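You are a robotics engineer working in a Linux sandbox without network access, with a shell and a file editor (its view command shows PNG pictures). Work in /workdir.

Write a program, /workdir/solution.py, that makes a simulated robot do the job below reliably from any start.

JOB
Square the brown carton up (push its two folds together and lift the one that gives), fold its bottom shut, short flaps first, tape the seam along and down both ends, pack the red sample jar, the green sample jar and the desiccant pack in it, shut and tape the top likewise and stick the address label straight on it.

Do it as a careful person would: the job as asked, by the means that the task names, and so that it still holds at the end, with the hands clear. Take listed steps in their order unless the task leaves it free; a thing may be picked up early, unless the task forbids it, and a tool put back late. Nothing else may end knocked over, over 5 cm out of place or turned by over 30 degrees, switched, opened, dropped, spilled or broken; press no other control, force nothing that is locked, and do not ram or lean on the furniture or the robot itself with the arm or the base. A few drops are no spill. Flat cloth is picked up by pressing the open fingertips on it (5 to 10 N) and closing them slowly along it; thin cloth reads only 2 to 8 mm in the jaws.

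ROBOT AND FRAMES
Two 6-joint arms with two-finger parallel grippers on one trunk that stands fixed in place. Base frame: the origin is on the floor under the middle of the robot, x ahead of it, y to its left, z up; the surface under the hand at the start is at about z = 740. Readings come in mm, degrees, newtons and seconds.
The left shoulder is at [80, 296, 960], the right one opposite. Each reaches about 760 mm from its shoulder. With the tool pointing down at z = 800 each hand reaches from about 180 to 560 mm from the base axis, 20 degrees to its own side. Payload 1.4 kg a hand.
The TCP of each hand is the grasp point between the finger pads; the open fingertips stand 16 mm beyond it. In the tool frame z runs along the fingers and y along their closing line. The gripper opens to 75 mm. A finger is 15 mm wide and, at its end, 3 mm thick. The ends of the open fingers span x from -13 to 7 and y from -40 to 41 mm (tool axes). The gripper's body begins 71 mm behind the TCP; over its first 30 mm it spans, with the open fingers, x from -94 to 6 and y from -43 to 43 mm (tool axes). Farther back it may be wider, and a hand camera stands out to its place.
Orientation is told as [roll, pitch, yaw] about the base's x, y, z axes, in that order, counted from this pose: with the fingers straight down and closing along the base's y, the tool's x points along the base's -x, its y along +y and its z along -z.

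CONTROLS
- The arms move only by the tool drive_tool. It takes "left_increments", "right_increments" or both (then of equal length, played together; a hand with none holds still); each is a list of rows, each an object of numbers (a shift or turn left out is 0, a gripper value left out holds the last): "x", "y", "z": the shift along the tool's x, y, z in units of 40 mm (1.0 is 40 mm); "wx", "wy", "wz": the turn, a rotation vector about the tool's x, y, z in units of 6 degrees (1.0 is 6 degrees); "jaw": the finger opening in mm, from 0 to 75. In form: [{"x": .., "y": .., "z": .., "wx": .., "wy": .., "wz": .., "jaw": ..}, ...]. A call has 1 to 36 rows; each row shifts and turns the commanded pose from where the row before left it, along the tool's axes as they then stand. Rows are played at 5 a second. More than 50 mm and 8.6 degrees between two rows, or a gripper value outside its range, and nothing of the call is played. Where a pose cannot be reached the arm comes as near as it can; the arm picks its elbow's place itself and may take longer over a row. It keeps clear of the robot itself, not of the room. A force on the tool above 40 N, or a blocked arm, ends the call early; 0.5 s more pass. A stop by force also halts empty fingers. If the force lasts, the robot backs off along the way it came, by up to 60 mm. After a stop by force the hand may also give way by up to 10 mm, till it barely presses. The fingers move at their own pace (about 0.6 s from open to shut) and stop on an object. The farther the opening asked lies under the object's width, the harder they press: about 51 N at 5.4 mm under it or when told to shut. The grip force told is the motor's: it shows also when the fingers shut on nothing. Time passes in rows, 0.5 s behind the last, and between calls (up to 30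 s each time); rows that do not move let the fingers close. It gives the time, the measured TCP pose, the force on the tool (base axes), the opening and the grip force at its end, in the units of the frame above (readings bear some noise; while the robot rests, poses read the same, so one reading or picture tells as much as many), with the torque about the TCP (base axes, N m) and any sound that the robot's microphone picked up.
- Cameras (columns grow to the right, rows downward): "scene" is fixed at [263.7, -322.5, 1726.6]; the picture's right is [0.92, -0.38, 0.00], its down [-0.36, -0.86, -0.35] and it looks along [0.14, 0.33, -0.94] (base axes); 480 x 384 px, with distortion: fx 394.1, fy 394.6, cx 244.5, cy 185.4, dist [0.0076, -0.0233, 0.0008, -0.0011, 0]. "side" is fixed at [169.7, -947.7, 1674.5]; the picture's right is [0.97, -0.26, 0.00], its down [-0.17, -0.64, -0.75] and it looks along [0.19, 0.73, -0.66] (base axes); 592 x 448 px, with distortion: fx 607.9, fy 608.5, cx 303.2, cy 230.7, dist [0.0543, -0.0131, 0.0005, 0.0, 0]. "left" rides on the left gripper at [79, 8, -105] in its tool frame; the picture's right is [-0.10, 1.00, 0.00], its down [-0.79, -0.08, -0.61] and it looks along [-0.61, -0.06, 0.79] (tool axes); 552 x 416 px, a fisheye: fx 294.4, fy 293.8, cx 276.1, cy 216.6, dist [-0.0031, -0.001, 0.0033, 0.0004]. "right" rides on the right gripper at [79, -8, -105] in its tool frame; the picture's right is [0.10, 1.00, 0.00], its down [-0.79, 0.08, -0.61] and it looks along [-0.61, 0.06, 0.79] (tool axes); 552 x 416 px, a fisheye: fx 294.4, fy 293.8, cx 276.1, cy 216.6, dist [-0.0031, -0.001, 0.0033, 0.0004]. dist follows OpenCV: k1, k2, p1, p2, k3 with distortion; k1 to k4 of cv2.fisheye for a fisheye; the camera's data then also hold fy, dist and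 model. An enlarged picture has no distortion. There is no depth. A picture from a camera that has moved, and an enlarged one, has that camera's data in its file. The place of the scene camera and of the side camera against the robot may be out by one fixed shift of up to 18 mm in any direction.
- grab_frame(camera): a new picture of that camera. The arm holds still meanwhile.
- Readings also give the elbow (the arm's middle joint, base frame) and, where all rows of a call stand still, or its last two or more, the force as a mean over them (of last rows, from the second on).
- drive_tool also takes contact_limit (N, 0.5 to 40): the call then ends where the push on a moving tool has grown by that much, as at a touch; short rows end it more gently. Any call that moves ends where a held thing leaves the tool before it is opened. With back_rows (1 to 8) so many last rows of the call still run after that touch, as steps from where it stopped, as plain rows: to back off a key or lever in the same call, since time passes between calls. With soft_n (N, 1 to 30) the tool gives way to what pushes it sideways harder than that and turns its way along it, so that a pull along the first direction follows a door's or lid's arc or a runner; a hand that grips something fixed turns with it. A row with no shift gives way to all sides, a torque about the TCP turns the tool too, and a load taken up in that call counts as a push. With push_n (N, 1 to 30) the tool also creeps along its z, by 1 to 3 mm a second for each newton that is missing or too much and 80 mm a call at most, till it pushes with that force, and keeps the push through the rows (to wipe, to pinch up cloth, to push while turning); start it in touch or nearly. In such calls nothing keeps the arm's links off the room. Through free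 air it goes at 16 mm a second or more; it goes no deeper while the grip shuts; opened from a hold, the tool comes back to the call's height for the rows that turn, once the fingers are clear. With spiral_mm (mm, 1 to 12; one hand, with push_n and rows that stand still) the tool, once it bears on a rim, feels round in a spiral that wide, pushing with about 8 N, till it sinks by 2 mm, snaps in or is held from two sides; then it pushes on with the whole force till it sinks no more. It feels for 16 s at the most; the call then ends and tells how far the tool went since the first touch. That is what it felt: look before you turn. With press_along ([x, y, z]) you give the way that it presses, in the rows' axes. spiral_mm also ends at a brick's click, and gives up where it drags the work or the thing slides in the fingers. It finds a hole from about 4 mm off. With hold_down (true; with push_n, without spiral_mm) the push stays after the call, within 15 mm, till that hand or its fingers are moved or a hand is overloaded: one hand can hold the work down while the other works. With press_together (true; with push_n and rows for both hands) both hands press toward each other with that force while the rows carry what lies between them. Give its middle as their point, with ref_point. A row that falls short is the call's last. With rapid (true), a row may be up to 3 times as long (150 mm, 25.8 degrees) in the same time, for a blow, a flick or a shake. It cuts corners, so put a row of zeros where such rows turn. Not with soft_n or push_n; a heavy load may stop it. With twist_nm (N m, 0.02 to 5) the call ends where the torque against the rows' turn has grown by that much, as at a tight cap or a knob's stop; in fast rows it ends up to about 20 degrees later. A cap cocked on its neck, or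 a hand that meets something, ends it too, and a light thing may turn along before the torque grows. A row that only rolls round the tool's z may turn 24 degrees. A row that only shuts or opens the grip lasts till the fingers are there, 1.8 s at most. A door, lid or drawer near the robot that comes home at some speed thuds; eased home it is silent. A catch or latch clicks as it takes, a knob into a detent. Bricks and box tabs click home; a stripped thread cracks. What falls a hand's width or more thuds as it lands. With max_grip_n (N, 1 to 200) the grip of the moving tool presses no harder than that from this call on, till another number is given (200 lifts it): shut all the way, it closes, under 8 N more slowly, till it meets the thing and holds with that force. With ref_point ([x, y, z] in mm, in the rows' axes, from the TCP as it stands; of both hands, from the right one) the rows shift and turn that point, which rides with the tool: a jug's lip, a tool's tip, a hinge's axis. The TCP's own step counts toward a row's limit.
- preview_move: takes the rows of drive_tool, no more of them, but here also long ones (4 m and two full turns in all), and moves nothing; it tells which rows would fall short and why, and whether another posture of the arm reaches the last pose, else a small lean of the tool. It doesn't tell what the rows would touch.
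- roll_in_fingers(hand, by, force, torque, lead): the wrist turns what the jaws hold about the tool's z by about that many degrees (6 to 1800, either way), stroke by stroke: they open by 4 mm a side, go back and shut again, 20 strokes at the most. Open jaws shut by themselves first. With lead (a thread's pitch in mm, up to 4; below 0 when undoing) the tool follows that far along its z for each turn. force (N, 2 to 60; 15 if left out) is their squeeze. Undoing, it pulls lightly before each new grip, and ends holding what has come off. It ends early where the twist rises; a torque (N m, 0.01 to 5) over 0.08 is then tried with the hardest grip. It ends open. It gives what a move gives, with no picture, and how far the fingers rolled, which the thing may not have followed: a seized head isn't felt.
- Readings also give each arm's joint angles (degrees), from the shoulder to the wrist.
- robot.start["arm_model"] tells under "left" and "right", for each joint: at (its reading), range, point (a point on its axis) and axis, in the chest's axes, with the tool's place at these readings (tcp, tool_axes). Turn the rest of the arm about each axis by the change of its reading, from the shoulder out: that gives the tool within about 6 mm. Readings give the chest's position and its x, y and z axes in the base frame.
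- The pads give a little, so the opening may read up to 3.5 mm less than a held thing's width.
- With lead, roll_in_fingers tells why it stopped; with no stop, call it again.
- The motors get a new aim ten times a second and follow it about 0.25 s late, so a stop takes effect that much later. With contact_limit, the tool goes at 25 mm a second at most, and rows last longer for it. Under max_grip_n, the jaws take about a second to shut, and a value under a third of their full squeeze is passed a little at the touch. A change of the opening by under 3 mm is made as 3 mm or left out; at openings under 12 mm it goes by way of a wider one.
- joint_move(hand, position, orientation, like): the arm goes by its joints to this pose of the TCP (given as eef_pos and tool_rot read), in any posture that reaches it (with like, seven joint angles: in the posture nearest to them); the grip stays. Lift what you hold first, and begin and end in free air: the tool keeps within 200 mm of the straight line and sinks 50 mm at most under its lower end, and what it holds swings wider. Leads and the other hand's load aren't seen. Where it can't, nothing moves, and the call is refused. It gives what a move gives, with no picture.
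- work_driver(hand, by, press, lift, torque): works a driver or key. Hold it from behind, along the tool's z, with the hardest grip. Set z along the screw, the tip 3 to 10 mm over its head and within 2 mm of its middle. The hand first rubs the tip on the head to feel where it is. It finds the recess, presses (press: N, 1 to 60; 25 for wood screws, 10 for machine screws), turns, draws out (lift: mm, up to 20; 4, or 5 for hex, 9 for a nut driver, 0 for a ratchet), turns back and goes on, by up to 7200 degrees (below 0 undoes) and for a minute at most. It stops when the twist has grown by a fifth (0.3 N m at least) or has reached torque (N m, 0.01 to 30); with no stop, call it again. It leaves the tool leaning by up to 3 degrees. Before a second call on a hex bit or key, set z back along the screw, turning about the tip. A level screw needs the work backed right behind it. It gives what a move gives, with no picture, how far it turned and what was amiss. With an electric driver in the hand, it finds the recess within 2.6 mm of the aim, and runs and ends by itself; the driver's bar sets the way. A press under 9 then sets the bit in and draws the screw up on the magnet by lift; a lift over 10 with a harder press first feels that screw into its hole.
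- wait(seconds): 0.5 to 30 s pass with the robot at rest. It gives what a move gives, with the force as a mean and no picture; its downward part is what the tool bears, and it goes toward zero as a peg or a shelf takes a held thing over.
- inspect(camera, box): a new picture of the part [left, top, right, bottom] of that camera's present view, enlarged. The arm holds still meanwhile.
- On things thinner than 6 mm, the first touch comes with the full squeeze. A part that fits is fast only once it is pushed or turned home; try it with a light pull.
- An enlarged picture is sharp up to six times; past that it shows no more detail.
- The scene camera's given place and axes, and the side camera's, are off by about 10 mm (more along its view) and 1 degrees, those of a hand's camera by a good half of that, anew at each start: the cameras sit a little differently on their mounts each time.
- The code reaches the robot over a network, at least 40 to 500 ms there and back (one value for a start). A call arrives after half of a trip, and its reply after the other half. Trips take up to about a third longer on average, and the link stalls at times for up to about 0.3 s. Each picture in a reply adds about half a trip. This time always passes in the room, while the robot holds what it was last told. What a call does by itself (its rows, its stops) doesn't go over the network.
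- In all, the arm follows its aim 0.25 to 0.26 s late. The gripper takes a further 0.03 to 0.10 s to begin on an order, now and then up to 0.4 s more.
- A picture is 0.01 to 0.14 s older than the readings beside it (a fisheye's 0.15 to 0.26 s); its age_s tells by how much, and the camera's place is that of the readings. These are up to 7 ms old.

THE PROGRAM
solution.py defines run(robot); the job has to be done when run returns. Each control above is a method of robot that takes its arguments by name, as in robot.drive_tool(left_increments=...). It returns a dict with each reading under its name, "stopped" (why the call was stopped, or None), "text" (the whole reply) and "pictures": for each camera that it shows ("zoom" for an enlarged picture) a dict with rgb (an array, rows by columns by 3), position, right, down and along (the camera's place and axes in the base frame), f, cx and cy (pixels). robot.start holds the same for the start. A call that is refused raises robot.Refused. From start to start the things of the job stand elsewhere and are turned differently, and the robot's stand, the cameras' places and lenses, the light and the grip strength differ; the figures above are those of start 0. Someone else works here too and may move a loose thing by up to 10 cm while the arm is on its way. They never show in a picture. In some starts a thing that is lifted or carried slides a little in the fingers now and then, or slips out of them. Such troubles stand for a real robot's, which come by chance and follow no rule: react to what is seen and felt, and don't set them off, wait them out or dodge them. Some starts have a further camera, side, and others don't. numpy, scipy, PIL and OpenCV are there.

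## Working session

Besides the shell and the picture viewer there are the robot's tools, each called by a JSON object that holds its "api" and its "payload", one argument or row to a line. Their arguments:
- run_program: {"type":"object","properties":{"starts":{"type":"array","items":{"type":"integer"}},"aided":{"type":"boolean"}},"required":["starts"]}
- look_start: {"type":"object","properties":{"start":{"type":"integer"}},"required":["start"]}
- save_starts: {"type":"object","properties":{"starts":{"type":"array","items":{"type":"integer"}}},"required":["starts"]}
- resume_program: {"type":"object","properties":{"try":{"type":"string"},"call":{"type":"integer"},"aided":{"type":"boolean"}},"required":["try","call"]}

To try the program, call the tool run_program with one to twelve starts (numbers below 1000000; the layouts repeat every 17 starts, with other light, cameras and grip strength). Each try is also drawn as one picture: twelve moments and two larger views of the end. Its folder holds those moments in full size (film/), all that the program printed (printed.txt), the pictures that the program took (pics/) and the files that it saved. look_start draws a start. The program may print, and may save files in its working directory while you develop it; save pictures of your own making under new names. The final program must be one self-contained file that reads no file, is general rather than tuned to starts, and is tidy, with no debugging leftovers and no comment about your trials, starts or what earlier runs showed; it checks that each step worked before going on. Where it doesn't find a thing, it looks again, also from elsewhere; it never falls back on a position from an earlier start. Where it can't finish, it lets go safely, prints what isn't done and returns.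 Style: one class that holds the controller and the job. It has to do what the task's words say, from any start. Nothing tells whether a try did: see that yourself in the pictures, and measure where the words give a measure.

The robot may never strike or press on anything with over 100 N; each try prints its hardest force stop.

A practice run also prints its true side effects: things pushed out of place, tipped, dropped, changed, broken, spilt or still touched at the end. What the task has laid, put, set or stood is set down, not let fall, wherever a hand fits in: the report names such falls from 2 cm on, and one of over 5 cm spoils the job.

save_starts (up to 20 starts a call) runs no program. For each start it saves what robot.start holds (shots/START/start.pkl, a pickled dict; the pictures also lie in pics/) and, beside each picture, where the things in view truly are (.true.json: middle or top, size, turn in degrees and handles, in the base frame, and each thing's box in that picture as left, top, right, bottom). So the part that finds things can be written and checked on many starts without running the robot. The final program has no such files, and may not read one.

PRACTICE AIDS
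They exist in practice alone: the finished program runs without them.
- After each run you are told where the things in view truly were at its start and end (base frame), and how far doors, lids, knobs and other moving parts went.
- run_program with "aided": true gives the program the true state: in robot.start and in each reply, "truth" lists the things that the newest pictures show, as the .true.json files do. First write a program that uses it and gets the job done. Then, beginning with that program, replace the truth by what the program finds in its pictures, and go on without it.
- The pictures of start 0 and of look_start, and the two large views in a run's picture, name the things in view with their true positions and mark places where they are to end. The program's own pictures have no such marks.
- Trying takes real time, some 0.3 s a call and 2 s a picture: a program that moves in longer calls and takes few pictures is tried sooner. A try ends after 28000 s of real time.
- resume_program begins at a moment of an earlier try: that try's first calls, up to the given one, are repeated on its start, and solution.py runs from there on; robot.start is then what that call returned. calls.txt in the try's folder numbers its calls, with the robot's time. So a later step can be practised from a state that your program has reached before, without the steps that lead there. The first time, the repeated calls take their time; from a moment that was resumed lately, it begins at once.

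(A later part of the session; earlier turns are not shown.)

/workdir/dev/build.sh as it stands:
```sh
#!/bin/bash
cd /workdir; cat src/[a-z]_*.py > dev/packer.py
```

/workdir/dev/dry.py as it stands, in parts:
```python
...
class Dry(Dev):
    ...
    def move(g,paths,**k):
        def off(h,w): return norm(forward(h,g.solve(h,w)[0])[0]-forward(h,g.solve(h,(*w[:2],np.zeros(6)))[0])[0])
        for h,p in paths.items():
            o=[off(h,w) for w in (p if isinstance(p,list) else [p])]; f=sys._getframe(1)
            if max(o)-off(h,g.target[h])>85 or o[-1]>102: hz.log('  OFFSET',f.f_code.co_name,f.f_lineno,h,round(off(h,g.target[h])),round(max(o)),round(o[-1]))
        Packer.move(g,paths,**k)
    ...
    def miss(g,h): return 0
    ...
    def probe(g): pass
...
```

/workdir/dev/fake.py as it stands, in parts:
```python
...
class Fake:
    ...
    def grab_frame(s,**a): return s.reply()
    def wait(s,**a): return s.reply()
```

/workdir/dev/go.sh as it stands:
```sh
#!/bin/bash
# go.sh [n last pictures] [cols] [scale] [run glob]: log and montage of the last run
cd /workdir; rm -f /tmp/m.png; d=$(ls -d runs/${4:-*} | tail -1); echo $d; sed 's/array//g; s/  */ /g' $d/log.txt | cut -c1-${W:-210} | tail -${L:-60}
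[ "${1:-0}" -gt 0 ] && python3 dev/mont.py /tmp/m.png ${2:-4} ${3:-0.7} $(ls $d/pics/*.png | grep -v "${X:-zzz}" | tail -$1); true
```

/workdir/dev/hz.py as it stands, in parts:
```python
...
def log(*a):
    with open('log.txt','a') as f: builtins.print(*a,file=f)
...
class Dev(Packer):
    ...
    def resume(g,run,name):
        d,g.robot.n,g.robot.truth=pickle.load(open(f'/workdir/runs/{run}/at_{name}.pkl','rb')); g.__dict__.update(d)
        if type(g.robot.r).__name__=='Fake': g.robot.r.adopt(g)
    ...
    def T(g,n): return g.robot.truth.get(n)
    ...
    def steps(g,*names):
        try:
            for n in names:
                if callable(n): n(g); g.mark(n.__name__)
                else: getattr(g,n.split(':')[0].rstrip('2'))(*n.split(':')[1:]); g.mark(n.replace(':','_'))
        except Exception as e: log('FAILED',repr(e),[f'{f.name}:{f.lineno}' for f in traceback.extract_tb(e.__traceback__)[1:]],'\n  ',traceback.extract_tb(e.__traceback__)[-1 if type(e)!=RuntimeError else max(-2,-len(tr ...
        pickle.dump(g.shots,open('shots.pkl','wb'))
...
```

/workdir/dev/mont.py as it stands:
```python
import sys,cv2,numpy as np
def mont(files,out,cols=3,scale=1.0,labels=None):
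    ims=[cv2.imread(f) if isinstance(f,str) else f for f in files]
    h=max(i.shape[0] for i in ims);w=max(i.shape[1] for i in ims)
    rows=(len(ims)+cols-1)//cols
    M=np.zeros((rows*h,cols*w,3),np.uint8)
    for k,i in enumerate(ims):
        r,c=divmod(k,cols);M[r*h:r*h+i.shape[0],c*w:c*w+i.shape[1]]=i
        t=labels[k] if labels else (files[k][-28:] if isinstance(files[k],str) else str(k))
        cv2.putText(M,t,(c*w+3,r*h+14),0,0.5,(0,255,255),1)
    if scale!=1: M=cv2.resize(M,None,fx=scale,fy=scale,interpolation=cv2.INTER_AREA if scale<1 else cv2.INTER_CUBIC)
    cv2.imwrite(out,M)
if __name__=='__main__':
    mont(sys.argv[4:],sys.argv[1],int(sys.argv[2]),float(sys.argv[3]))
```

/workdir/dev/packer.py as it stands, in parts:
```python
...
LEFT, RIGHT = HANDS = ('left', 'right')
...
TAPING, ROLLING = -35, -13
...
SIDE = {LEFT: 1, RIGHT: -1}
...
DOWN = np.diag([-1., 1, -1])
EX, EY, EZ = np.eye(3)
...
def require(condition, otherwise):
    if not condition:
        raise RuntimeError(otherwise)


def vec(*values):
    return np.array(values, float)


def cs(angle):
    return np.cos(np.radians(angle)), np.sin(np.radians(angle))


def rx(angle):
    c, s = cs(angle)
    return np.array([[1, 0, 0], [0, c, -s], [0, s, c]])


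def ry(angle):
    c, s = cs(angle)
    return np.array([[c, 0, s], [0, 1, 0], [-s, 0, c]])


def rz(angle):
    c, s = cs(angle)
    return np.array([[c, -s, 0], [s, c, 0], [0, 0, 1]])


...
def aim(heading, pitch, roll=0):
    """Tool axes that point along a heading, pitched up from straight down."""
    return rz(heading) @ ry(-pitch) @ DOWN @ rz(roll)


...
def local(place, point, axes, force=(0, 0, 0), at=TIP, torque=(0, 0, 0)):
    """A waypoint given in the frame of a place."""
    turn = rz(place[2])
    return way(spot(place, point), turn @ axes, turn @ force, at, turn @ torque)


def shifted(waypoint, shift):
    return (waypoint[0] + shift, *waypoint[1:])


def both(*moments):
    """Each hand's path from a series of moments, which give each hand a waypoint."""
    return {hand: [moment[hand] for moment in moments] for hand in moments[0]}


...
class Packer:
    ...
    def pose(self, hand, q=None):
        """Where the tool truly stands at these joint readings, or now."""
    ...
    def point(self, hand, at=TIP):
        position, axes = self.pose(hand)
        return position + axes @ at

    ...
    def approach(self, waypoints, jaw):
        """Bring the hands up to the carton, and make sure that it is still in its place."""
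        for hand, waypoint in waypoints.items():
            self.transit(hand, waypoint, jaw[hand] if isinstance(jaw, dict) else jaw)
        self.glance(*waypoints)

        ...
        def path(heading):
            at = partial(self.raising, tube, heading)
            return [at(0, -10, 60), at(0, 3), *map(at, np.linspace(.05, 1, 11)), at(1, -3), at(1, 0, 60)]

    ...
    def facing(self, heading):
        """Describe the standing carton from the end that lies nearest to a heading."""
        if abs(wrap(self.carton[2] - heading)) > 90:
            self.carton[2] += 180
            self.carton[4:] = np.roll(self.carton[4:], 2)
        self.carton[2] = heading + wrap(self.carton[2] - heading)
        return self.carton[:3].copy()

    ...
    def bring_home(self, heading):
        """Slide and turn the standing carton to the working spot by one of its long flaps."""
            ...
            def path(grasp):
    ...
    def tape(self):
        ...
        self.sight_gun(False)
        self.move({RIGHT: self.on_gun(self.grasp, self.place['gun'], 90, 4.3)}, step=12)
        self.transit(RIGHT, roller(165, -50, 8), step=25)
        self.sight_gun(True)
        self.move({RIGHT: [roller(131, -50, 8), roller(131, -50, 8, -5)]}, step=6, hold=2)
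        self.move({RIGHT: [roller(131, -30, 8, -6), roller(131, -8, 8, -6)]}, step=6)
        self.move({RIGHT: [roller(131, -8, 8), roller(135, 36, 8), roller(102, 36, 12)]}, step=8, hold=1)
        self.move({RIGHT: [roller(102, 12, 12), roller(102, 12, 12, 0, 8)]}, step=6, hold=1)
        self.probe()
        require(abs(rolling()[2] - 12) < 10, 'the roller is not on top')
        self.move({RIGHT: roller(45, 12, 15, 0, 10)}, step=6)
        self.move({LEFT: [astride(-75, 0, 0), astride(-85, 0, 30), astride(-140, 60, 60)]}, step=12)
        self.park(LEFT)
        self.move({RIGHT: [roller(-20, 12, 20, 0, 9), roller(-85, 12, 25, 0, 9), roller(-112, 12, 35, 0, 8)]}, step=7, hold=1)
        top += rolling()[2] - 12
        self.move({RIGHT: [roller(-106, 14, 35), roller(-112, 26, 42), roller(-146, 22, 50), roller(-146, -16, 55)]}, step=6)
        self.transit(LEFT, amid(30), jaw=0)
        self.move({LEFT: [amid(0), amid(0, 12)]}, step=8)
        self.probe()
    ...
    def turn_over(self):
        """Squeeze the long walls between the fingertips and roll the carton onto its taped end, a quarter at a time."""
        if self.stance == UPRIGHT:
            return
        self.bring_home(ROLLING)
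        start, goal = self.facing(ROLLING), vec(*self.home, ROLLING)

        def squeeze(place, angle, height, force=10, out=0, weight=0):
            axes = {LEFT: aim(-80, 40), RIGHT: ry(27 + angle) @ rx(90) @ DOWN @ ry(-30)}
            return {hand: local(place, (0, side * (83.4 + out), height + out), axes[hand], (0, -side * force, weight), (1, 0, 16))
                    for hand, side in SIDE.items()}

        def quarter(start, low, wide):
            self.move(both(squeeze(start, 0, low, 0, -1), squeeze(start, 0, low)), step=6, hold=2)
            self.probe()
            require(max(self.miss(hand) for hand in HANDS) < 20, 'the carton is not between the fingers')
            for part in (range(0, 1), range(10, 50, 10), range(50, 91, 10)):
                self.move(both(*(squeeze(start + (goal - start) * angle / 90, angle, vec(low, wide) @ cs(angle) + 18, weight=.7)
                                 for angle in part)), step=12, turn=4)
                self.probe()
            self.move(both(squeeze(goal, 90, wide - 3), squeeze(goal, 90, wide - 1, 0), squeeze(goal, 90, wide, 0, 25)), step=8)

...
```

{"api": "resume_program", "payload": {
  "try": "076_start0",
  "call": 247,
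  "aided": true
}}

```text
start 0: the program ran to its end; ended at 561 s after 39 calls; force stops 0; side effects: none; picture: runs/079_start0/film.png
truly, at the start (base frame, mm): brown carton middle [412.0, -70.0, 742.0], turned -90.0 degrees; red sample jar middle [300.0, 237.0, 760.0], turned 121.0 degrees; brown carton inside top [367.0, -70.0, 823.0], turned -90.0 degrees; green sample jar middle [424.0, 189.0, 760.0], turned -6.0 degrees; desiccant pack middle [430.0, 304.0, 752.0], turned -174.0 degrees; address label middle [527.0, 190.0, 815.0], turned -90.0 degrees; brown carton left bottom flap middle [325.0, -35.0, 748.0], turned to 0.0 degrees (shut 90.0, open 0.0); brown carton front bottom flap middle [321.0, -70.0, 742.0], turned to 0.0 degrees (shut 90.0, open 0.0); brown carton left wall middle [412.0, -35.0, 748.0], turned to 2.0 degrees (shut 90.0, open 0.0); brown carton back bottom flap middle [321.0, -230.0, 751.0], turned to 0.0 degrees (shut 90.0, open 0.0); brown carton right bottom flap middle [324.0, -265.0, 745.0], turned to -0.0 degrees (shut 90.0, open 0.0); brown carton back wall middle [412.0, -230.0, 751.0], turned to 178.0 degrees (shut 90.0, open 0.0); brown carton left top flap middle [499.0, -35.0, 748.0], turned to 0.0 degrees (shut 90.0, open 0.0); brown carton front top flap middle [503.0, -70.0, 742.0], turned to 0.0 degrees (shut 90.0, open 0.0); brown carton right wall middle [412.0, -265.0, 745.0], turned to 2.0 degrees (shut 90.0, open 0.0); brown carton back top flap middle [503.0, -230.0, 751.0], turned to 0.0 degrees (shut 90.0, open 0.0)
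truly, at the end (base frame, mm): brown carton middle [550.0, 16.0, 940.0], turned 1.0 degrees; red sample jar middle [300.0, 237.0, 760.0], turned 121.0 degrees; brown carton inside top [549.0, 108.0, 926.0], turned 1.0 degrees; green sample jar middle [424.0, 189.0, 760.0], turned -6.0 degrees; desiccant pack middle [430.0, 304.0, 752.0], turned -174.0 degrees; address label middle [527.0, 190.0, 815.0], turned -90.0 degrees; brown carton left bottom flap middle [476.0, 108.0, 929.0], turned to 89.8 degrees (shut 90.0, open 0.0); brown carton back bottom flap middle [555.0, 145.0, 906.0], turned to 90.1 degrees (shut 90.0, open 0.0); brown carton left wall middle [436.0, 80.0, 890.0], turned to 87.9 degrees (shut 90.0, open 0.0); brown carton front bottom flap middle [550.0, 79.0, 956.0], turned to 90.1 degrees (shut 90.0, open 0.0); brown carton back wall middle [555.0, 147.0, 842.0], turned to 92.1 degrees (shut 90.0, open 0.0); label feeder middle [553.0, 190.0, 777.0], turned -90.0 degrees; brown carton right bottom flap middle [628.0, 111.0, 927.0], turned to 89.8 degrees (shut 90.0, open 0.0); brown carton left top flap middle [436.0, 28.0, 820.0], turned to 0.1 degrees (shut 90.0, open 0.0); brown carton back top flap middle [555.0, 89.0, 771.0], turned to 5.4 degrees (shut 90.0, open 0.0); brown carton right wall middle [669.0, 83.0, 891.0], turned to 88.0 degrees (shut 90.0, open 0.0)
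truly, parts that move: brown carton left bottom flap turns from 90 (shut) to 0 (open) degrees: 0 at the start, 0 to 90 on the way, 89.8 at the end; brown carton front bottom flap turns from 90 (shut) to 0 (open) degrees: 0 at the start, 0 to 90.2 on the way, 90.1 at the end; brown carton left wall turns from 90 (shut) to 0 (open) degrees: 2 at the start, 2 to 88 on the way, 87.9 at the end; brown carton back bottom flap turns from 90 (shut) to 0 (open) degrees: 0 at the start, 0 to 90.3 on the way, 90.1 at the end; brown carton right bottom flap turns from 90 (shut) to 0 (open) degrees: -0 at the start, -0 to 90 on the way, 89.8 at the end; brown carton back wall turns from 90 (shut) to 0 (open) degrees: 178 at the start, 92 to 178 on the way, 92.1 at the end; brown carton left top flap turns from 90 (shut) to 0 (open) degrees: 0 at the start, 0 to 0.1 on the way, 0.1 at the end; brown carton front top flap turns from 90 (shut) to 0 (open) degrees: 0 at the start, -5.5 to 6.8 on the way, -1.3 at the end
```

```bash
cd /workdir && X=_left L=60 W=130 bash dev/go.sh 15 5 0.55
```

```text
runs/079_start0
#258 seen [ 465 -132 -17 93 89 90 90 90] | bbf=90 fbf=90 lbf=90 rbf=90 [ 463.3 -130.4 -18.4] z=871 tilt=90?
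#264 probe quarter:1501 bbf=90 fbf=90 lbf=90 rbf=90 rw=88 [ 464.8 -132.9 -17.4] z=873 tilt=89
#264 l tip=[493.1 -53.3 868.7] e=[3.9 1.8 8.9] er=[-1.3 -0.3 0.4] F=[-2.6 13.4 0.4] w=0.0
#264 r tip=[ 441.3 -217.7 858.1] e=[-1.6 -3.6 2.6] er=[ 0.2 -0.5 -0.4] F=[ -3.5 -10.9 -0.9] w=60.5
#266 probe quarter:1506 bbf=90 fbf=90 lbf=90 rbf=90 rw=88 [ 465.3 -132.9 -16.4] z=885 tilt=89
#266 l tip=[493.1 -53.7 883.5] e=[4. 1.4 5.7] er=[-1.3 -0.3 0.4] F=[6.9 9.2 0.6] w=0.0
#266 r tip=[ 442.6 -218.1 870. ] e=[-0.1 -4. -3.4] er=[ 0.5 0.7 -0.4] F=[ -0.6 -11.8 -6.8] w=60.3
#268 probe quarter:1506 bbf=90 fbf=90 lbf=90 rbf=90 rw=88 [ 461.9 -115.9 -22.4] z=871 tilt=90
#268 l tip=[ 453.1 -110.9 941.2] e=[-27.2 -56.2 12.7] er=[-9.5 1.4 -7.1] F=[ 5.4 -3.5 1.8] w=0.0
#268 r tip=[ 429. -193.5 930.3] e=[-9.8 19.1 9.1] er=[ 2.8 -1.5 4.1] F=[-1.9 1.5 -0.7] w=60.4
#270 probe quarter:1506 bbf=90 btf=4 fbf=90 lbf=90 rbf=90 rw=88 [ 464.9 -111.4 -22.4] z=871 tilt=90
#270 l tip=[ 456.4 -117.7 926.6] e=[-15.6 -64.1 44.6] er=[-13.3 -2.7 -8.4] F=[ 4.5 -2.1 3.5] w=0.0
#270 r tip=[ 444.9 -190.5 939.7] e=[ 9.3 20.9 64.1] er=[10.1 -6.2 -1.7] F=[-8.6 0.9 12.9] w=59.4
#274 probe quarter:1501 bbf=90 fbf=90 lbf=90 rbf=90 rw=88 [ 464.8 -135.9 -17.4] z=872 tilt=90
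#274 l tip=[446.1 -40. 872.2] e=[ 5.4 4.4 11. ] er=[-1.1 -0.3 0.5] F=[ 2. 13.3 2.7] w=0.0
#274 r tip=[ 404.7 -210.5 861.2] e=[-1.1 -4.2 4.1] er=[ 0.5 -0.7 -0.3] F=[ -3.4 -10.7 0.1] w=60.5
#276 probe quarter:1506 bbf=90 fbf=90 lbf=90 rbf=90 rw=88 [ 463.8 -135.9 -15.4] z=878 tilt=90
#276 l tip=[443.1 -41.4 880.5] e=[2.7 3. 1.2] er=[-1.4 0.6 0.1] F=[-0.9 12.2 -1.3] w=0.0
#276 r tip=[ 404.7 -211.5 868.9] e=[-0.9 -5.1 -5.6] er=[ 0.9 2.4 -1.3] F=[ 0.2 -10.1 -5.7] w=60.3
#278 probe quarter:1506 bbf=90 fbf=90 lbf=90 rbf=90 rw=88 [ 471.3 -136.9 -19.4] z=881 tilt=82
#278 l tip=[467.6 -54.2 936.4] e=[11.8 -6. 20.1] er=[-3.6 -3.5 0. ] F=[-0.5 13.1 -0.8] w=0.0
#278 r tip=[ 412. -210.5 911.1] e=[-6.7 -1.2 1.3] er=[ 0.1 -0.3 0.3] F=[-7.4 -7.9 0.8] w=60.4
#280 probe quarter:1506 bbf=90 btf=5 fbf=90 ftf=-6 lbf=90 rbf=90 rw=88 [ 479.4 -113.5 -21.4] z=871 tilt=90
#280 l tip=[ 462.4 -116.3 927.8] e=[-10.1 -62.5 64. ] er=[-14.2 -4.9 -7.8] F=[-2.9 2.2 5.9] w=0.0
#280 r tip=[ 464. -200.6 934.1] e=[27. 10.4 76.1] er=[ 12.6 -11.4 -4.7] F=[-3.8 -0.4 13.7] w=60.0
#286 seen [ 455 -130 -13 90 0 0 0 0] | bbf=90 btf=5 fbf=90 lbf=90 rbf=90 rw=88 [546.8 77. 0.6] z=890 tilt=127
FAILED RuntimeError('the carton is not seen as expected') ['turn_over:1515', 'locate:48', 'locate:815', 'measure:51', 'measure:806
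 require(shares.max() > .4 and shares.mean() > .3, 'the carton is not seen as expected')
== failed call 286 t=559.9
```

View /tmp/m.png

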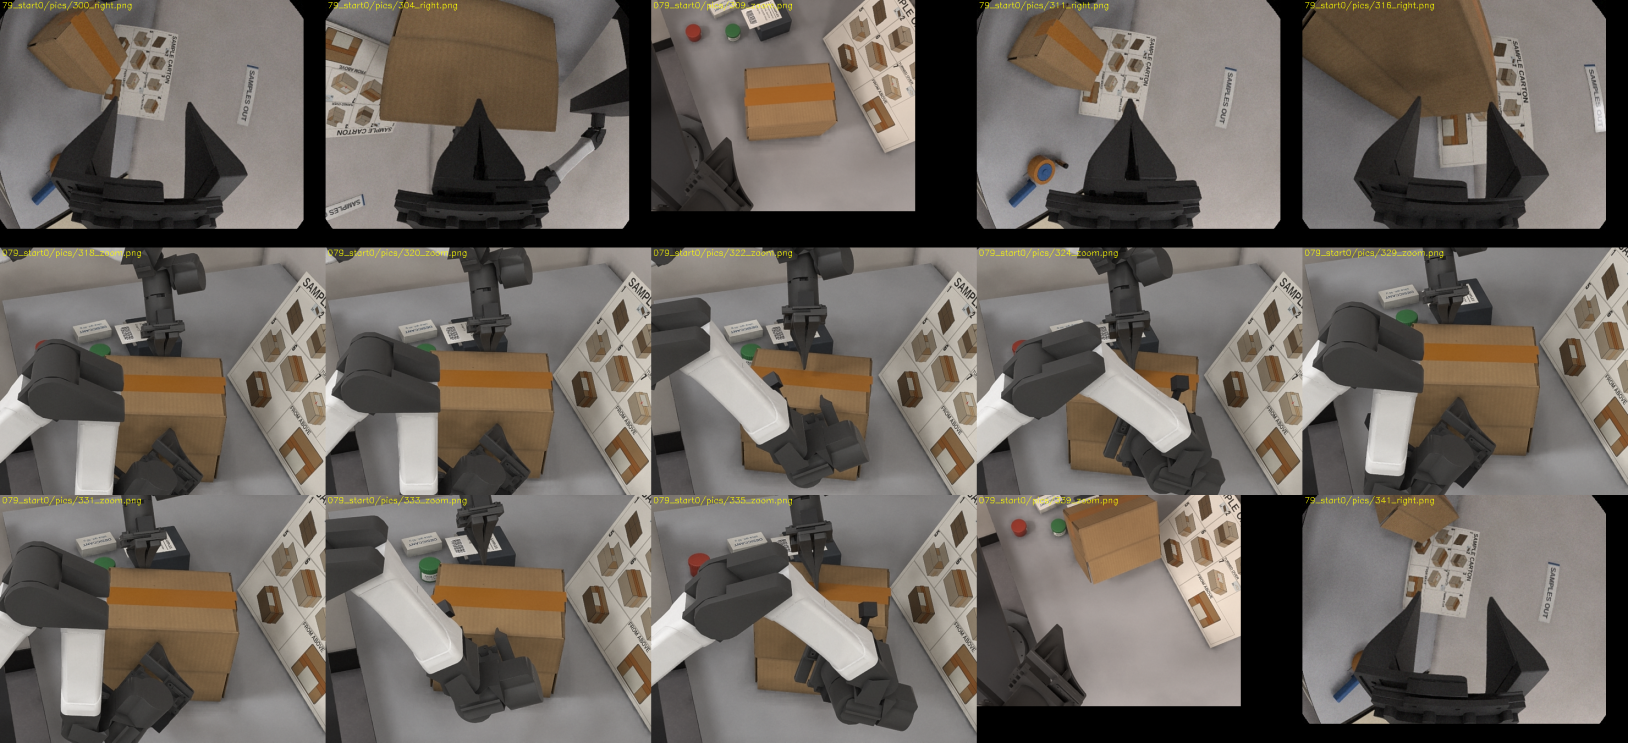

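```bash
cd /workdir && grep -l "stand_up:" runs/*/log.txt | tail -3; grep -h "stand_up:" runs/*/log.txt | sed 's/  */ /g' | tail -12; echo; grep -h "bring_home:" runs/*/log.txt | sed 's/  */ /g' | tail -8; echo; grep -h "drag:" runs/*/log.txt | sed 's/  */ /g' | tail -8; sed 's/  */ /g' runs/047_start*/log.txt | cut -c1-170 | head -30;  sed 's/  */ /g' runs/028_start0/log.txt | cut -c1-170 | head -30
```

```text
#146 bring_home:1242 lbf=91 rbf=93 rw=88 [ 440.8 -130.2 -92.4] z=871 tilt=90
#146 bring_home:1242 l tip=[ 359.2 -139. 976.9] e=[0.5 0.2 8.3] er=[-0.9 -0.2 -0.3] F=[1.1 0.6 3.3] w=60.3
#149 bring_home:1245 lbf=74 rbf=93 rw=88 [ 459.3 -129.3 -35.4] z=871 tilt=90
#149 bring_home:1245 l tip=[ 417.1 -204. 973.9] e=[1. 0.7 7.3] er=[-0.9 -0.2 -0.4] F=[-1.2 3.8 -0.3] w=2.6
#152 bring_home:1247 lbf=74 rbf=93 rw=88 [ 459.3 -129.3 -35.4] z=871 tilt=90
#152 bring_home:1247 l tip=[ 389.5 -186.3 1013. ] e=[ 2.3 -0.7 -14. ] er=[ 0.9 0.6 -0.2] F=[ 1.3 0.6 -2.5] w=50.0

#129 drag:1065 l tip=[ 438.8 -117.6 751.1] e=[ 1.2 -6.9 2.1] er=[-1.9 -0.1 -0.6] F=[-3. 6.9 5.6] w=0.0
#129 drag:1065 r tip=[ 448.1 -328. 752. ] e=[ 5.4 -7.4 2.9] er=[-1.9 -1.3 -0.2] F=[-2. 1.3 6.6] w=0.0
#130 drag:1067 l tip=[ 435.3 -107.9 783.3] e=[ -2.1 2. -16.6] er=[ 1. 1. -0.1] F=[ 0.4 -0.7 -1.2] w=0.0
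#130 drag:1067 r tip=[ 436.7 -321.9 792.3] e=[-5.4 -1.6 -7.6] er=[-0.7 1.1 0.2] F=[-0.3 0. -1.8] w=0.0
#168 drag:1065 l tip=[ 430.3 -117.5 750.2] e=[-4.5 -6.6 1.3] er=[-1.3 0.6 -1.2] F=[-4.1 5.7 5.7] w=0.0
#168 drag:1065 r tip=[ 452.9 -326.8 752.3] e=[ 7.3 -6.2 3.1] er=[-2. -1.8 -0.1] F=[-3.9 2.1 6.5] w=0.0
#169 drag:1067 l tip=[ 430. -108.4 784.7] e=[ -4.6 1.8 -15.1] er=[ 0.8 1.4 -0.3] F=[-1.1 0.8 -2.5] w=0.0
#169 drag:1067 r tip=[ 438.8 -321.6 791.4] e=[-5.9 -1.4 -8.5] er=[-0.6 1.1 0.2] F=[ 0.6 0.8 -2.8] w=0.0
gauge [-8.8 -1.4 0.1]
== calibrate call 38 t=66.8
== survey call 41 t=73.2
#45 seen [ 503 -302 0 2 25 5 -1 5] | 
{'left': (-25, 40), 'right': (0, 10)}
#49 l tip=[ 460.6 -172.9 750.4] e=[-2.2 -1. 1.5] er=[-0. 0.3 -0.3] F=[ 0.3 -0.6 8.4] w=0.0
#49 r tip=[ 464.7 -432.2 750.8] e=[ 1.2 -0.5 1.8] er=[ 0.2 -0.5 -0.2] F=[-1.8 1.4 7.4] w=0.0
#50 l tip=[ 412.4 -152.1 750.8] e=[16.7 6.1 1.3] er=[ 0.2 -2.2 1.8] F=[ 6.3 -4.3 5.6] w=0.0
#50 r tip=[ 455.2 -427.8 753.1] e=[ 22.1 -11.2 3.5] er=[-1.6 -4.9 -0.5] F=[ 6.2 -2.1 5.4] w=0.0
[ 453.1 -281.7 8.1]
#57 seen [ 472 -295 7 1 2 0 -2 5] | 
{'left': (-25, 30), 'right': (0, 10)}
#61 l tip=[ 414.2 -171.2 748.5] e=[-1.5 0.2 -0.3] er=[-0.2 0.9 -0.2] F=[-0.9 3.2 8.7] w=59.8
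#61 r tip=[ 449.8 -430.9 751.8] e=[ 1.9 -1.6 2.8] er=[ 0.1 -0.4 -0.2] F=[ 3.5 -1.7 8.7] w=60.1
#62 l tip=[ 414.3 -160.5 749.3] e=[ 1.2 -7.8 0. ] er=[-1.7 -0.7 0.5] F=[ 3. -5. 7.5] w=59.8
#62 r tip=[ 418. -422.4 753.9] e=[ 26.1 -10.5 4.2] er=[-1.9 -5.4 0.2] F=[ 6.2 -1.9 5.4] w=60.1
[ 441.5 -285.4 -5. ]
#69 seen [ 455 -289 -1 2 2 -1 -1 5] | 
== drag call 69 t=128.0
(0, 65, 90)
#72 l tip=[577.8 37.3 820.7] e=[-0.8 -1.2 5.5] er=[-0.7 -0.6 0.2] F=[-2.8 2.9 1.8] w=29.9
#74 l tip=[579.4 36.6 823.8] e=[ 0.7 -2. 8.5] er=[-0.2 -1.4 0.2] F=[-2.4 0.3 1.3] w=0.4
#76 l tip=[552. 39.4 816.2] e=[ 3.4 0.9 -2. ] er=[-0.2 -0.6 0. ] F=[ 4.3 -3. -4. ] w=0.0
{'name': 'address label', 'centre': [595.0, 44.0, 829.0], 'size': [76.0, 114.0, 0.0], 'yaw': -90.0, 'tilt': 40, 'foot_top_z': [805.0, 853.0], 'n': 77}
#78 l tip=[508.2 40.3 813.2] e=[-0.2 1.7 -8.6] er=[ 0.7 0.7 -0.2] F=[ 0.9 0. -1.9] w=0.4
{'name': 'address label', 'centre': [557.0, 44.0, 812.0], 'size': [76.0, 114.0, 0.0], 'yaw': -90.0, 'tilt': 9, 'foot_top_z': [800.0, 823.0], 'n': 79}
#80 l tip=[449.9 38.2 825.2] e=[ 1.4 -0.3 -4.7] er=[ 0.3 0.4 -0.1] F=[ 1.8 -2.1 -1.9] w=0.4
{'name': 'address label', 'centre': [492.0, 42.0, 797.0], 'size': [76.0, 114.0, 0.0], 'yaw': -90.0, 'tilt': 39, 'foot_top_z': [763.0, 830.0], 'n': 81}
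== label call 82 t=142.3
#57 t=79.4 l p=[215.8 -42.3 916.9] e=[-0.7 -2.7 5.4] er=[-1.1 -0.2 -0.1] F=[1. 0.5 0.9] w=59.8 
#60 t=82.7 l p=[285.3 -82.7 939.2] e=[ 4.4 -10. 30.7] er=[-6.2 -2.1 0.3] F=[-0.7 0.1 2.4] w=2.8 
#61 rw=81 lw=81 bw=98 lbf=37 rbf=0 fbf=-3 bbf=-9 ltf=0 rtf=0 btf=0 ([386.0, -87.0, 756.0], -100.0, 7)
#63 rw=81 lw=81 bw=98 lbf=37 rbf=0 fbf=-3 bbf=-2 ltf=0 btf=0 ([302.0, -83.0, 842.0], -68.0, 50)
#65 t=91.4 l p=[402.8 -33.3 994.6] e=[-4.6 5.8 -2.4] er=[ 2.1 1.3 -1.3] F=[ 2.3 -2.4 3.8] w=2.8 
#65 rw=81 lw=81 bw=98 lbf=37 rbf=0 fbf=-3 bbf=-4 ltf=0 btf=-1 ([403.0, -206.0, 881.0], -5.0, 91)
#66 t=93.1 l p=[411.1 -36.6 990.4] e=[ 3.7 2.5 14.4] er=[ 0.3 -1.5 -0.4] F=[ 3.7 -2. 5. ] w=2.8 
#69 rw=81 lw=81 bw=98 lbf=37 rbf=0 fbf=-3 bbf=0 ltf=0 btf=-1 ([410.0, -203.0, 871.0], -4.0, 90)
(array([ 427.5, -123. , 871. ]), array([[-1. , 0.1, 0. ],
 [ 0.1, 1. , 0. ],
 [ 0. , 0. , -1. ]]))
```

```bash
cd /workdir && python3 - <<'E'
import sys; sys.path.insert(0,'dev'); from ed import *
sub(E,"axes = {LEFT: aim(-80, 40), RIGHT: ry(27 + angle) @ rx(90) @ DOWN @ ry(-30)}","axes = {LEFT: ry(60) @ rx(-90) @ DOWN @ ry(-35), RIGHT: ry(27 + angle) @ rx(90) @ DOWN @ ry(-30)}")
sub(E,"""                self.probe()
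            self.move(both(squeeze(goal, 90""","""                self.probe()
                require(max(self.miss(hand) for hand in HANDS) < 25, 'the carton has slipped')
            self.move(both(squeeze(goal, 90""")
sub(E,"(range(0, 1), range(10, 50, 10), range(50, 91, 10))","(range(0, 1), range(10, 21, 10), range(30, 51, 10), range(60, 91, 10))")
sub(E,"        self.bring_home(ROLLING)\n","        self.bring_home(ROLLING)\n")
E
cat > solution.py <<'E'
import sys; sys.path.insert(0,'/workdir/dev')
from hz import *
def run(robot):
    g=Dev(robot); g.resume('079_start0','258')
    g.steps('turn_over')
E
bash dev/build.sh; python3 dev/dry.py 0
```

```text
-- start 0
```

{"api": "resume_program", "payload": {
  "try": "079_start0",
  "call": 258,
  "aided": true
}}

```text
start 0: the program ran to its end; ended at 528 s after 12 calls; force stops 0; side effects: parcel is still touched; parcel back bottom is still touched; picture: runs/080_start0/film.png
truly, at the start (base frame, mm): brown carton middle [412.0, -70.0, 742.0], turned -90.0 degrees; red sample jar middle [300.0, 237.0, 760.0], turned 121.0 degrees; brown carton inside top [367.0, -70.0, 823.0], turned -90.0 degrees; green sample jar middle [424.0, 189.0, 760.0], turned -6.0 degrees; desiccant pack middle [430.0, 304.0, 752.0], turned -174.0 degrees; address label middle [527.0, 190.0, 815.0], turned -90.0 degrees; brown carton left bottom flap middle [325.0, -35.0, 748.0], turned to 0.0 degrees (shut 90.0, open 0.0); brown carton front bottom flap middle [321.0, -70.0, 742.0], turned to 0.0 degrees (shut 90.0, open 0.0); brown carton left wall middle [412.0, -35.0, 748.0], turned to 2.0 degrees (shut 90.0, open 0.0); brown carton back bottom flap middle [321.0, -230.0, 751.0], turned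 to 0.0 degrees (shut 90.0, open 0.0); brown carton right bottom flap middle [324.0, -265.0, 745.0], turned to -0.0 degrees (shut 90.0, open 0.0); brown carton back wall middle [412.0, -230.0, 751.0], turned to 178.0 degrees (shut 90.0, open 0.0); brown carton left top flap middle [499.0, -35.0, 748.0], turned to 0.0 degrees (shut 90.0, open 0.0); brown carton front top flap middle [503.0, -70.0, 742.0], turned to 0.0 degrees (shut 90.0, open 0.0); brown carton right wall middle [412.0, -265.0, 745.0], turned to 2.0 degrees (shut 90.0, open 0.0); brown carton back top flap middle [503.0, -230.0, 751.0], turned to 0.0 degrees (shut 90.0, open 0.0)
truly, at the end (base frame, mm): brown carton middle [438.0, -199.0, 871.0], turned -30.0 degrees; red sample jar middle [300.0, 237.0, 760.0], turned 121.0 degrees; brown carton inside top [479.0, -128.0, 916.0], turned -30.0 degrees; green sample jar middle [424.0, 189.0, 760.0], turned -6.0 degrees; desiccant pack middle [430.0, 304.0, 752.0], turned -174.0 degrees; address label middle [527.0, 190.0, 815.0], turned -90.0 degrees; brown carton front bottom flap middle [458.0, -164.0, 922.0], turned to 90.1 degrees (shut 90.0, open 0.0); brown carton back bottom flap middle [505.0, -96.0, 922.0], turned to 90.2 degrees (shut 90.0, open 0.0); brown carton left bottom flap middle [415.0, -92.0, 918.0], turned to 89.9 degrees (shut 90.0, open 0.0); brown carton back wall middle [525.0, -60.0, 871.0], turned to 92.0 degrees (shut 90.0, open 0.0); brown carton left wall middle [381.0, -70.0, 871.0], turned to 88.0 degrees (shut 90.0, open 0.0); brown carton right bottom flap middle [548.0, -167.0, 918.0], turned to 89.9 degrees (shut 90.0, open 0.0); brown carton front top flap middle [438.0, -198.0, 780.0], turned to 1.5 degrees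 (shut 90.0, open 0.0); brown carton right wall middle [582.0, -189.0, 871.0], turned to 88.0 degrees (shut 90.0, open 0.0); brown carton back top flap middle [525.0, -61.0, 780.0], turned to 0.0 degrees (shut 90.0, open 0.0); brown carton left top flap middle [381.0, -70.0, 784.0], turned to 0.0 degrees (shut 90.0, open 0.0)
truly, parts that move: brown carton left bottom flap turns from 90 (shut) to 0 (open) degrees: 0 at the start, 0 to 90 on the way, 89.9 at the end; brown carton front bottom flap turns from 90 (shut) to 0 (open) degrees: 0 at the start, 0 to 90.2 on the way, 90.1 at the end; brown carton left wall turns from 90 (shut) to 0 (open) degrees: 2 at the start, 2 to 88 on the way, 88 at the end; brown carton back bottom flap turns from 90 (shut) to 0 (open) degrees: 0 at the start, 0 to 90.3 on the way, 90.2 at the end; brown carton right bottom flap turns from 90 (shut) to 0 (open) degrees: -0 at the start, -0 to 90 on the way, 89.9 at the end; brown carton back wall turns from 90 (shut) to 0 (open) degrees: 178 at the start, 92 to 178 on the way, 92 at the end; brown carton left top flap turns from 90 (shut) to 0 (open) degrees: 0 at the start, 0 to 0 on the way, 0 at the end; brown carton front top flap turns from 90 (shut) to 0 (open) degrees: 0 at the start, 0 to 1.5 on the way, 1.5 at the end
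```

```bash
cd /workdir && X='_left\|_right' L=60 W=130 bash dev/go.sh 12 4 0.55
```

```text
runs/080_start0
#264 probe quarter:1501 bbf=90 fbf=90 lbf=90 rbf=90 rw=88 [ 464.3 -129.9 -17.4] z=872 tilt=90
#264 l tip=[493.3 -49.6 860.9] e=[1.6 0.6 6.6] er=[-0.7 -0.4 0.2] F=[ 0.5 10.4 0.8] w=0.0
#264 r tip=[ 440.2 -215.1 857.9] e=[-2.5 -1.1 2.3] er=[ 0.3 -0.5 0.2] F=[-3.7 -9.3 -0.9] w=60.3
#266 probe quarter:1506 bbf=90 fbf=90 lbf=90 rbf=90 rw=88 [ 465.8 -130.4 -18.4] z=880 tilt=91
#266 l tip=[491. -48.8 860.4] e=[ -0.5 1.3 -11.8] er=[-0.1 1.2 0.2] F=[ 1. 9.4 -2.2] w=0.0
#266 r tip=[ 440.7 -215.2 868.1] e=[-1.9 -1.3 -5.2] er=[0.1 0.6 0.4] F=[-1.8 -8.9 -4.6] w=60.3
#268 probe quarter:1506 bbf=90 fbf=90 lbf=90 rbf=90 rw=88 [ 466.8 -130.9 -20.4] z=875 tilt=88
#268 l tip=[491.4 -49.8 906.1] e=[ 3.2 -0.2 0.2] er=[-1.3 -0.6 -0. ] F=[ 4.9 7.7 -1.2] w=0.0
#268 r tip=[ 435.6 -212. 901.5] e=[-5.5 1.7 -4.4] er=[-0. -0.1 0.5] F=[-2.9 -7.6 -3.5] w=60.4
#270 probe quarter:1506 bbf=90 fbf=90 lbf=90 rbf=90 rw=88 [ 474.3 -133.4 -30.4] z=871 tilt=90
#270 l tip=[455.7 -81.8 934.1] e=[-25.9 -32.7 12.2] er=[-3.6 -0.7 -6.4] F=[ 5.5 -2.2 -0.8] w=0.0
#270 r tip=[ 431.1 -195. 931.6] e=[-6.8 17.7 10.4] er=[ 2.5 -1.2 3.2] F=[ 0.8 -0.5 0.2] w=60.4
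FAILED RuntimeError('the carton has slipped') ['turn_over:1511', 'quarter:1507', 'require:49'] 
 require(max(self.miss(hand) for hand in HANDS) < 25, 'the carton has slipped')
== failed call 270 t=527.3
```

View /tmp/m.png

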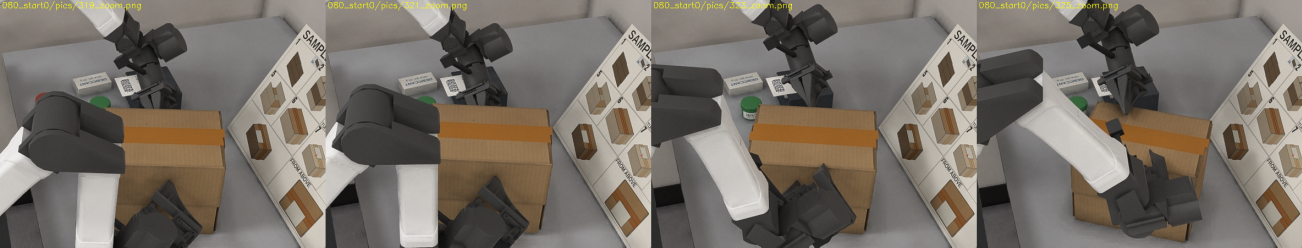

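```bash
cd /workdir && cat > solution.py <<'E'
import sys; sys.path.insert(0,'/workdir/dev')
from hz import *
def test(g):
    start=g.facing(ROLLING)
    def squeeze(angle, height, force=10, out=0, weight=0):
        axes = {LEFT: ry(60) @ rx(-90) @ DOWN @ ry(-35), RIGHT: ry(27 + angle) @ rx(90) @ DOWN @ ry(-30)}
        return {hand: local(start, (0, side * (83.4 + out), height + out), axes[hand], (0, -side * force, weight), (1, 0, 16)) for hand, side in SIDE.items()}
    def show(t):
        g.robot.grab_frame(camera='scene'); z=lambda n:g.T(n)['centre'][2]
        log(t,'walls l r back front',[z(n) for n in('left wall','right wall','back wall','carton')],*[f"| {h[0]} z={g.point(h)[2]:.0f} e={g.pose(h)[0]-g.target[h][0]} F={vec(*g.reading[h+'_ft_force'])}" for h in HANDS])
    g.approach(squeeze(0, 105, 0, 35), {LEFT: 0, RIGHT: 40})
    g.move(both(squeeze(0, 105, 0, -1), squeeze(0, 105)), step=6, hold=2); show(0)
    for up in range(8,60,8): g.move(squeeze(0,105+up,weight=.7)); show(up)
    g.robot.wait(seconds=3); show('wait')
    for a in (5,10,20,30): g.move(squeeze(a,161,weight=.7)); show(f'a{a}')
def run(robot):
    g=Dev(robot); g.resume('079_start0','258')
    g.steps(test)
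E
```

```text
(no output)
```

{"api": "resume_program", "payload": {
  "try": "079_start0",
  "call": 258,
  "aided": true
}}

```text
start 0: the program ran to its end; ended at 538 s after 30 calls; force stops 0; side effects: parcel is still touched; parcel back is still touched; picture: runs/081_start0/film.png
truly, at the start (base frame, mm): brown carton middle [412.0, -70.0, 742.0], turned -90.0 degrees; red sample jar middle [300.0, 237.0, 760.0], turned 121.0 degrees; brown carton inside top [367.0, -70.0, 823.0], turned -90.0 degrees; green sample jar middle [424.0, 189.0, 760.0], turned -6.0 degrees; desiccant pack middle [430.0, 304.0, 752.0], turned -174.0 degrees; address label middle [527.0, 190.0, 815.0], turned -90.0 degrees; brown carton left bottom flap middle [325.0, -35.0, 748.0], turned to 0.0 degrees (shut 90.0, open 0.0); brown carton front bottom flap middle [321.0, -70.0, 742.0], turned to 0.0 degrees (shut 90.0, open 0.0); brown carton left wall middle [412.0, -35.0, 748.0], turned to 2.0 degrees (shut 90.0, open 0.0); brown carton back bottom flap middle [321.0, -230.0, 751.0], turned to 0.0 degrees (shut 90.0, open 0.0); brown carton right bottom flap middle [324.0, -265.0, 745.0], turned to -0.0 degrees (shut 90.0, open 0.0); brown carton back wall middle [412.0, -230.0, 751.0], turned to 178.0 degrees (shut 90.0, open 0.0); brown carton left top flap middle [499.0, -35.0, 748.0], turned to 0.0 degrees (shut 90.0, open 0.0); brown carton front top flap middle [503.0, -70.0, 742.0], turned to 0.0 degrees (shut 90.0, open 0.0); brown carton right wall middle [412.0, -265.0, 745.0], turned to 2.0 degrees (shut 90.0, open 0.0); brown carton back top flap middle [503.0, -230.0, 751.0], turned to 0.0 degrees (shut 90.0, open 0.0)
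truly, at the end (base frame, mm): brown carton middle [426.0, -197.0, 871.0], turned -17.0 degrees; red sample jar middle [300.0, 237.0, 760.0], turned 121.0 degrees; brown carton inside top [449.0, -119.0, 916.0], turned -17.0 degrees; green sample jar middle [424.0, 189.0, 760.0], turned -6.0 degrees; desiccant pack middle [430.0, 304.0, 752.0], turned -174.0 degrees; address label middle [527.0, 190.0, 815.0], turned -90.0 degrees; brown carton back wall middle [478.0, -42.0, 871.0], turned to 92.0 degrees (shut 90.0, open 0.0); brown carton back bottom flap middle [466.0, -81.0, 922.0], turned to 90.1 degrees (shut 90.0, open 0.0); brown carton front bottom flap middle [437.0, -158.0, 922.0], turned to 90.1 degrees (shut 90.0, open 0.0); brown carton right bottom flap middle [525.0, -141.0, 918.0], turned to 89.8 degrees (shut 90.0, open 0.0); brown carton front top flap middle [426.0, -197.0, 780.0], turned to 1.3 degrees (shut 90.0, open 0.0); brown carton back top flap middle [478.0, -43.0, 780.0], turned to 1.3 degrees (shut 90.0, open 0.0); brown carton left bottom flap middle [379.0, -99.0, 918.0], turned to 89.8 degrees (shut 90.0, open 0.0); brown carton right wall middle [564.0, -154.0, 871.0], turned to 88.0 degrees (shut 90.0, open 0.0); brown carton left wall middle [340.0, -86.0, 871.0], turned to 88.0 degrees (shut 90.0, open 0.0); brown carton right top flap middle [564.0, -154.0, 784.0], turned to -0.0 degrees (shut 90.0, open 0.0)
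truly, parts that move: brown carton left bottom flap turns from 90 (shut) to 0 (open) degrees: 0 at the start, 0 to 90 on the way, 89.8 at the end; brown carton front bottom flap turns from 90 (shut) to 0 (open) degrees: 0 at the start, 0 to 90.2 on the way, 90.1 at the end; brown carton left wall turns from 90 (shut) to 0 (open) degrees: 2 at the start, 2 to 88 on the way, 88 at the end; brown carton back bottom flap turns from 90 (shut) to 0 (open) degrees: 0 at the start, 0 to 90.3 on the way, 90.1 at the end; brown carton right bottom flap turns from 90 (shut) to 0 (open) degrees: -0 at the start, -0 to 90 on the way, 89.8 at the end; brown carton back wall turns from 90 (shut) to 0 (open) degrees: 178 at the start, 92 to 178 on the way, 92 at the end; brown carton left top flap turns from 90 (shut) to 0 (open) degrees: 0 at the start, 0 to 0 on the way, 0 at the end; brown carton front top flap turns from 90 (shut) to 0 (open) degrees: 0 at the start, 0 to 1.3 on the way, 1.3 at the end
```

```bash
cd /workdir && L=60 W=170 bash dev/go.sh 0
```

```text
runs/081_start0
0 walls l r back front [871.0, 871.0, 871.0, 871.0] | l z=849 e=[4. 0.8 7. ] F=[4. 9.1 1.1] | r z=845 e=[-2.7 -0.8 1.4] F=[-2.9 -8.8 -1.4]
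8 walls l r back front [874.0, 872.0, 873.0, 874.0] | l z=849 e=[ 2.3 1.3 -1.5] F=[ 3.5 9.3 -0.9] | r z=848 e=[-3.8 -0.6 -3.8] F=[-2.5 -9.8 -3.9]
16 walls l r back front [882.0, 879.0, 879.0, 882.0] | l z=852 e=[ 2.5 1.3 -5.9] F=[ 5.6 9.8 -2.4] | r z=855 e=[-3.3 -0.7 -3.9] F=[ -1.6 -10.2 -4.9]
24 walls l r back front [890.0, 888.0, 888.0, 890.0] | l z=863 e=[ 3.4 0.9 -3. ] F=[ 3.9 8.6 -1.7] | r z=864 e=[-3.5 -0.7 -3.8] F=[-1.3 -8.6 -6.3]
32 walls l r back front [898.0, 895.0, 895.0, 898.0] | l z=868 e=[ 1.8 1.5 -6.1] F=[ 3.3 9.3 -3.6] | r z=872 e=[-2.3 -1. -3.3] F=[-1. -9.2 -5.3]
40 walls l r back front [906.0, 904.0, 903.0, 906.0] | l z=876 e=[ 1.3 1.7 -6.4] F=[ 4.1 9.2 -2.3] | r z=880 e=[-3.2 -0.8 -3.6] F=[ 0. -7.9 -6.1]
48 walls l r back front [913.0, 912.0, 911.0, 915.0] | l z=882 e=[ 1.7 1.5 -8.3] F=[ 4.6 9.1 -3.3] | r z=888 e=[-2.9 -0.9 -3.2] F=[-0.3 -9.9 -3.8]
56 walls l r back front [921.0, 920.0, 919.0, 922.0] | l z=891 e=[ 1.4 1.6 -7.7] F=[ 2.4 8.9 -3. ] | r z=896 e=[-2.5 -1. -3.7] F=[ -1.4 -10.2 -5.3]
wait walls l r back front [921.0, 920.0, 919.0, 922.0] | l z=891 e=[ 1.4 1.6 -7.7] F=[ 2.4 8.9 -3. ] | r z=896 e=[-2.5 -1. -3.7] F=[ -1.4 -10.2 -5.3]
a5 walls l r back front [929.0, 904.0, 914.0, 920.0] | l z=891 e=[ 1.4 1.6 -7.7] F=[ 3.3 10.2 -1.7] | r z=892 e=[-7. 0.2 -7.1] F=[-1.7 -9.3 -4.9]
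a10 walls l r back front [871.0, 871.0, 871.0, 871.0] | l z=891 e=[ 1.4 1.6 -7.7] F=[ 2.9 8.7 -2.1] | r z=896 e=[-4.1 -0. -3.3] F=[-3.8 -9. -4. ]
a20 walls l r back front [871.0, 871.0, 871.0, 871.0] | l z=891 e=[ 1.8 1.4 -7.1] F=[ 2.9 10. -2.6] | r z=895 e=[-4.3 -0.6 -3.6] F=[-3.9 -8.9 -0.3]
a30 walls l r back front [871.0, 871.0, 871.0, 871.0] | l z=891 e=[ 1.8 1.4 -7.1] F=[ 2.5 9.6 -1.7] | r z=894 e=[-4.2 -0.3 -4.1] F=[-4. -7. -1.8]
== test call 288 t=537.4
```

```bash
cd /workdir && cat > solution.py <<'E'
import sys; sys.path.insert(0,'/workdir/dev')
from hz import *
def test(g):
    start=g.facing(ROLLING)
    def squeeze(angle, height, force=10, out=0, weight=0, both_=0, x=0):
        axes = {LEFT: ry(45+angle*both_) @ rx(-90) @ DOWN @ ry(-35), RIGHT: ry(27 + angle) @ rx(90) @ DOWN @ ry(-30)}
        return {hand: local(start, (x, side * (83.4 + out), height), axes[hand], (0, -side * force, weight), (1, 0, 16)) for hand, side in SIDE.items()}
    def show(t):
        g.robot.grab_frame(camera='scene'); z=lambda n:g.T(n)['centre'][2]
        a,b=z('left wall'),z('right wall'); log(t,f'up={(a+b)/2-871:.0f} rot={np.degrees(np.arcsin((a-b)/233)):.0f}',*[f"| {h[0]} z={g.point(h)[2]:.0f} e={(g.pose(h)[0]-g.target[h][0]).round()} F={vec(*g.reading[h+'_ft_force']).round()}" for h in HANDS])
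        return (a+b)/2-871
    def grab(f=10,jaw=60):
        g.move(squeeze(0,112,0,20),jaw={LEFT:0,RIGHT:jaw}); g.move(both(squeeze(0, 112, 0, -1), squeeze(0, 112,f)), step=6, hold=2)
    def loose():
        g.move({h:(g.target[h][0],g.target[h][1],np.zeros(6)) for h in HANDS}); g.move({h:shifted(g.target[h],rz(start[2])@EY*20*SIDE[h]) for h in HANDS})
    g.approach(squeeze(0, 112, 0, 35), {LEFT: 0, RIGHT: 60})
    grab()
    for w in (2,4,6): g.move(squeeze(0,112,weight=-w),step=4,hold=1); show(f'down {w}')
    g.move(squeeze(0,112)); g.move(squeeze(0,135,weight=.7),step=4); show('lift')
    g.move(both(*[squeeze(0,135,weight=.7,x=x) for x in (20,-20,20,0)]),step=20); show('shake'); g.move(squeeze(0,112)); loose()
    for name,f,turn,b in (('slow',10,1,0),('both',10,3,1),('hard',15,3,0)):
        grab(f); g.move(squeeze(0,135,f,weight=.7),step=4); show(name)
        for a in (6,12,20,30):
            g.move(squeeze(a,vec(112,118)@cs(a)+20,f,weight=.7,both_=b),step=4,turn=turn)
            if show(f'  {a}')<3: break
        else: g.move(both(*[squeeze(a,vec(112,118)@cs(a)+20*(a>0),f,weight=.7,both_=b) for a in (20,10,1,0)]),step=4,turn=turn); show('  back')
        loose()
def run(robot):
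    g=Dev(robot); g.resume('079_start0','258')
    g.steps(test)
E
```

```text
(no output)
```

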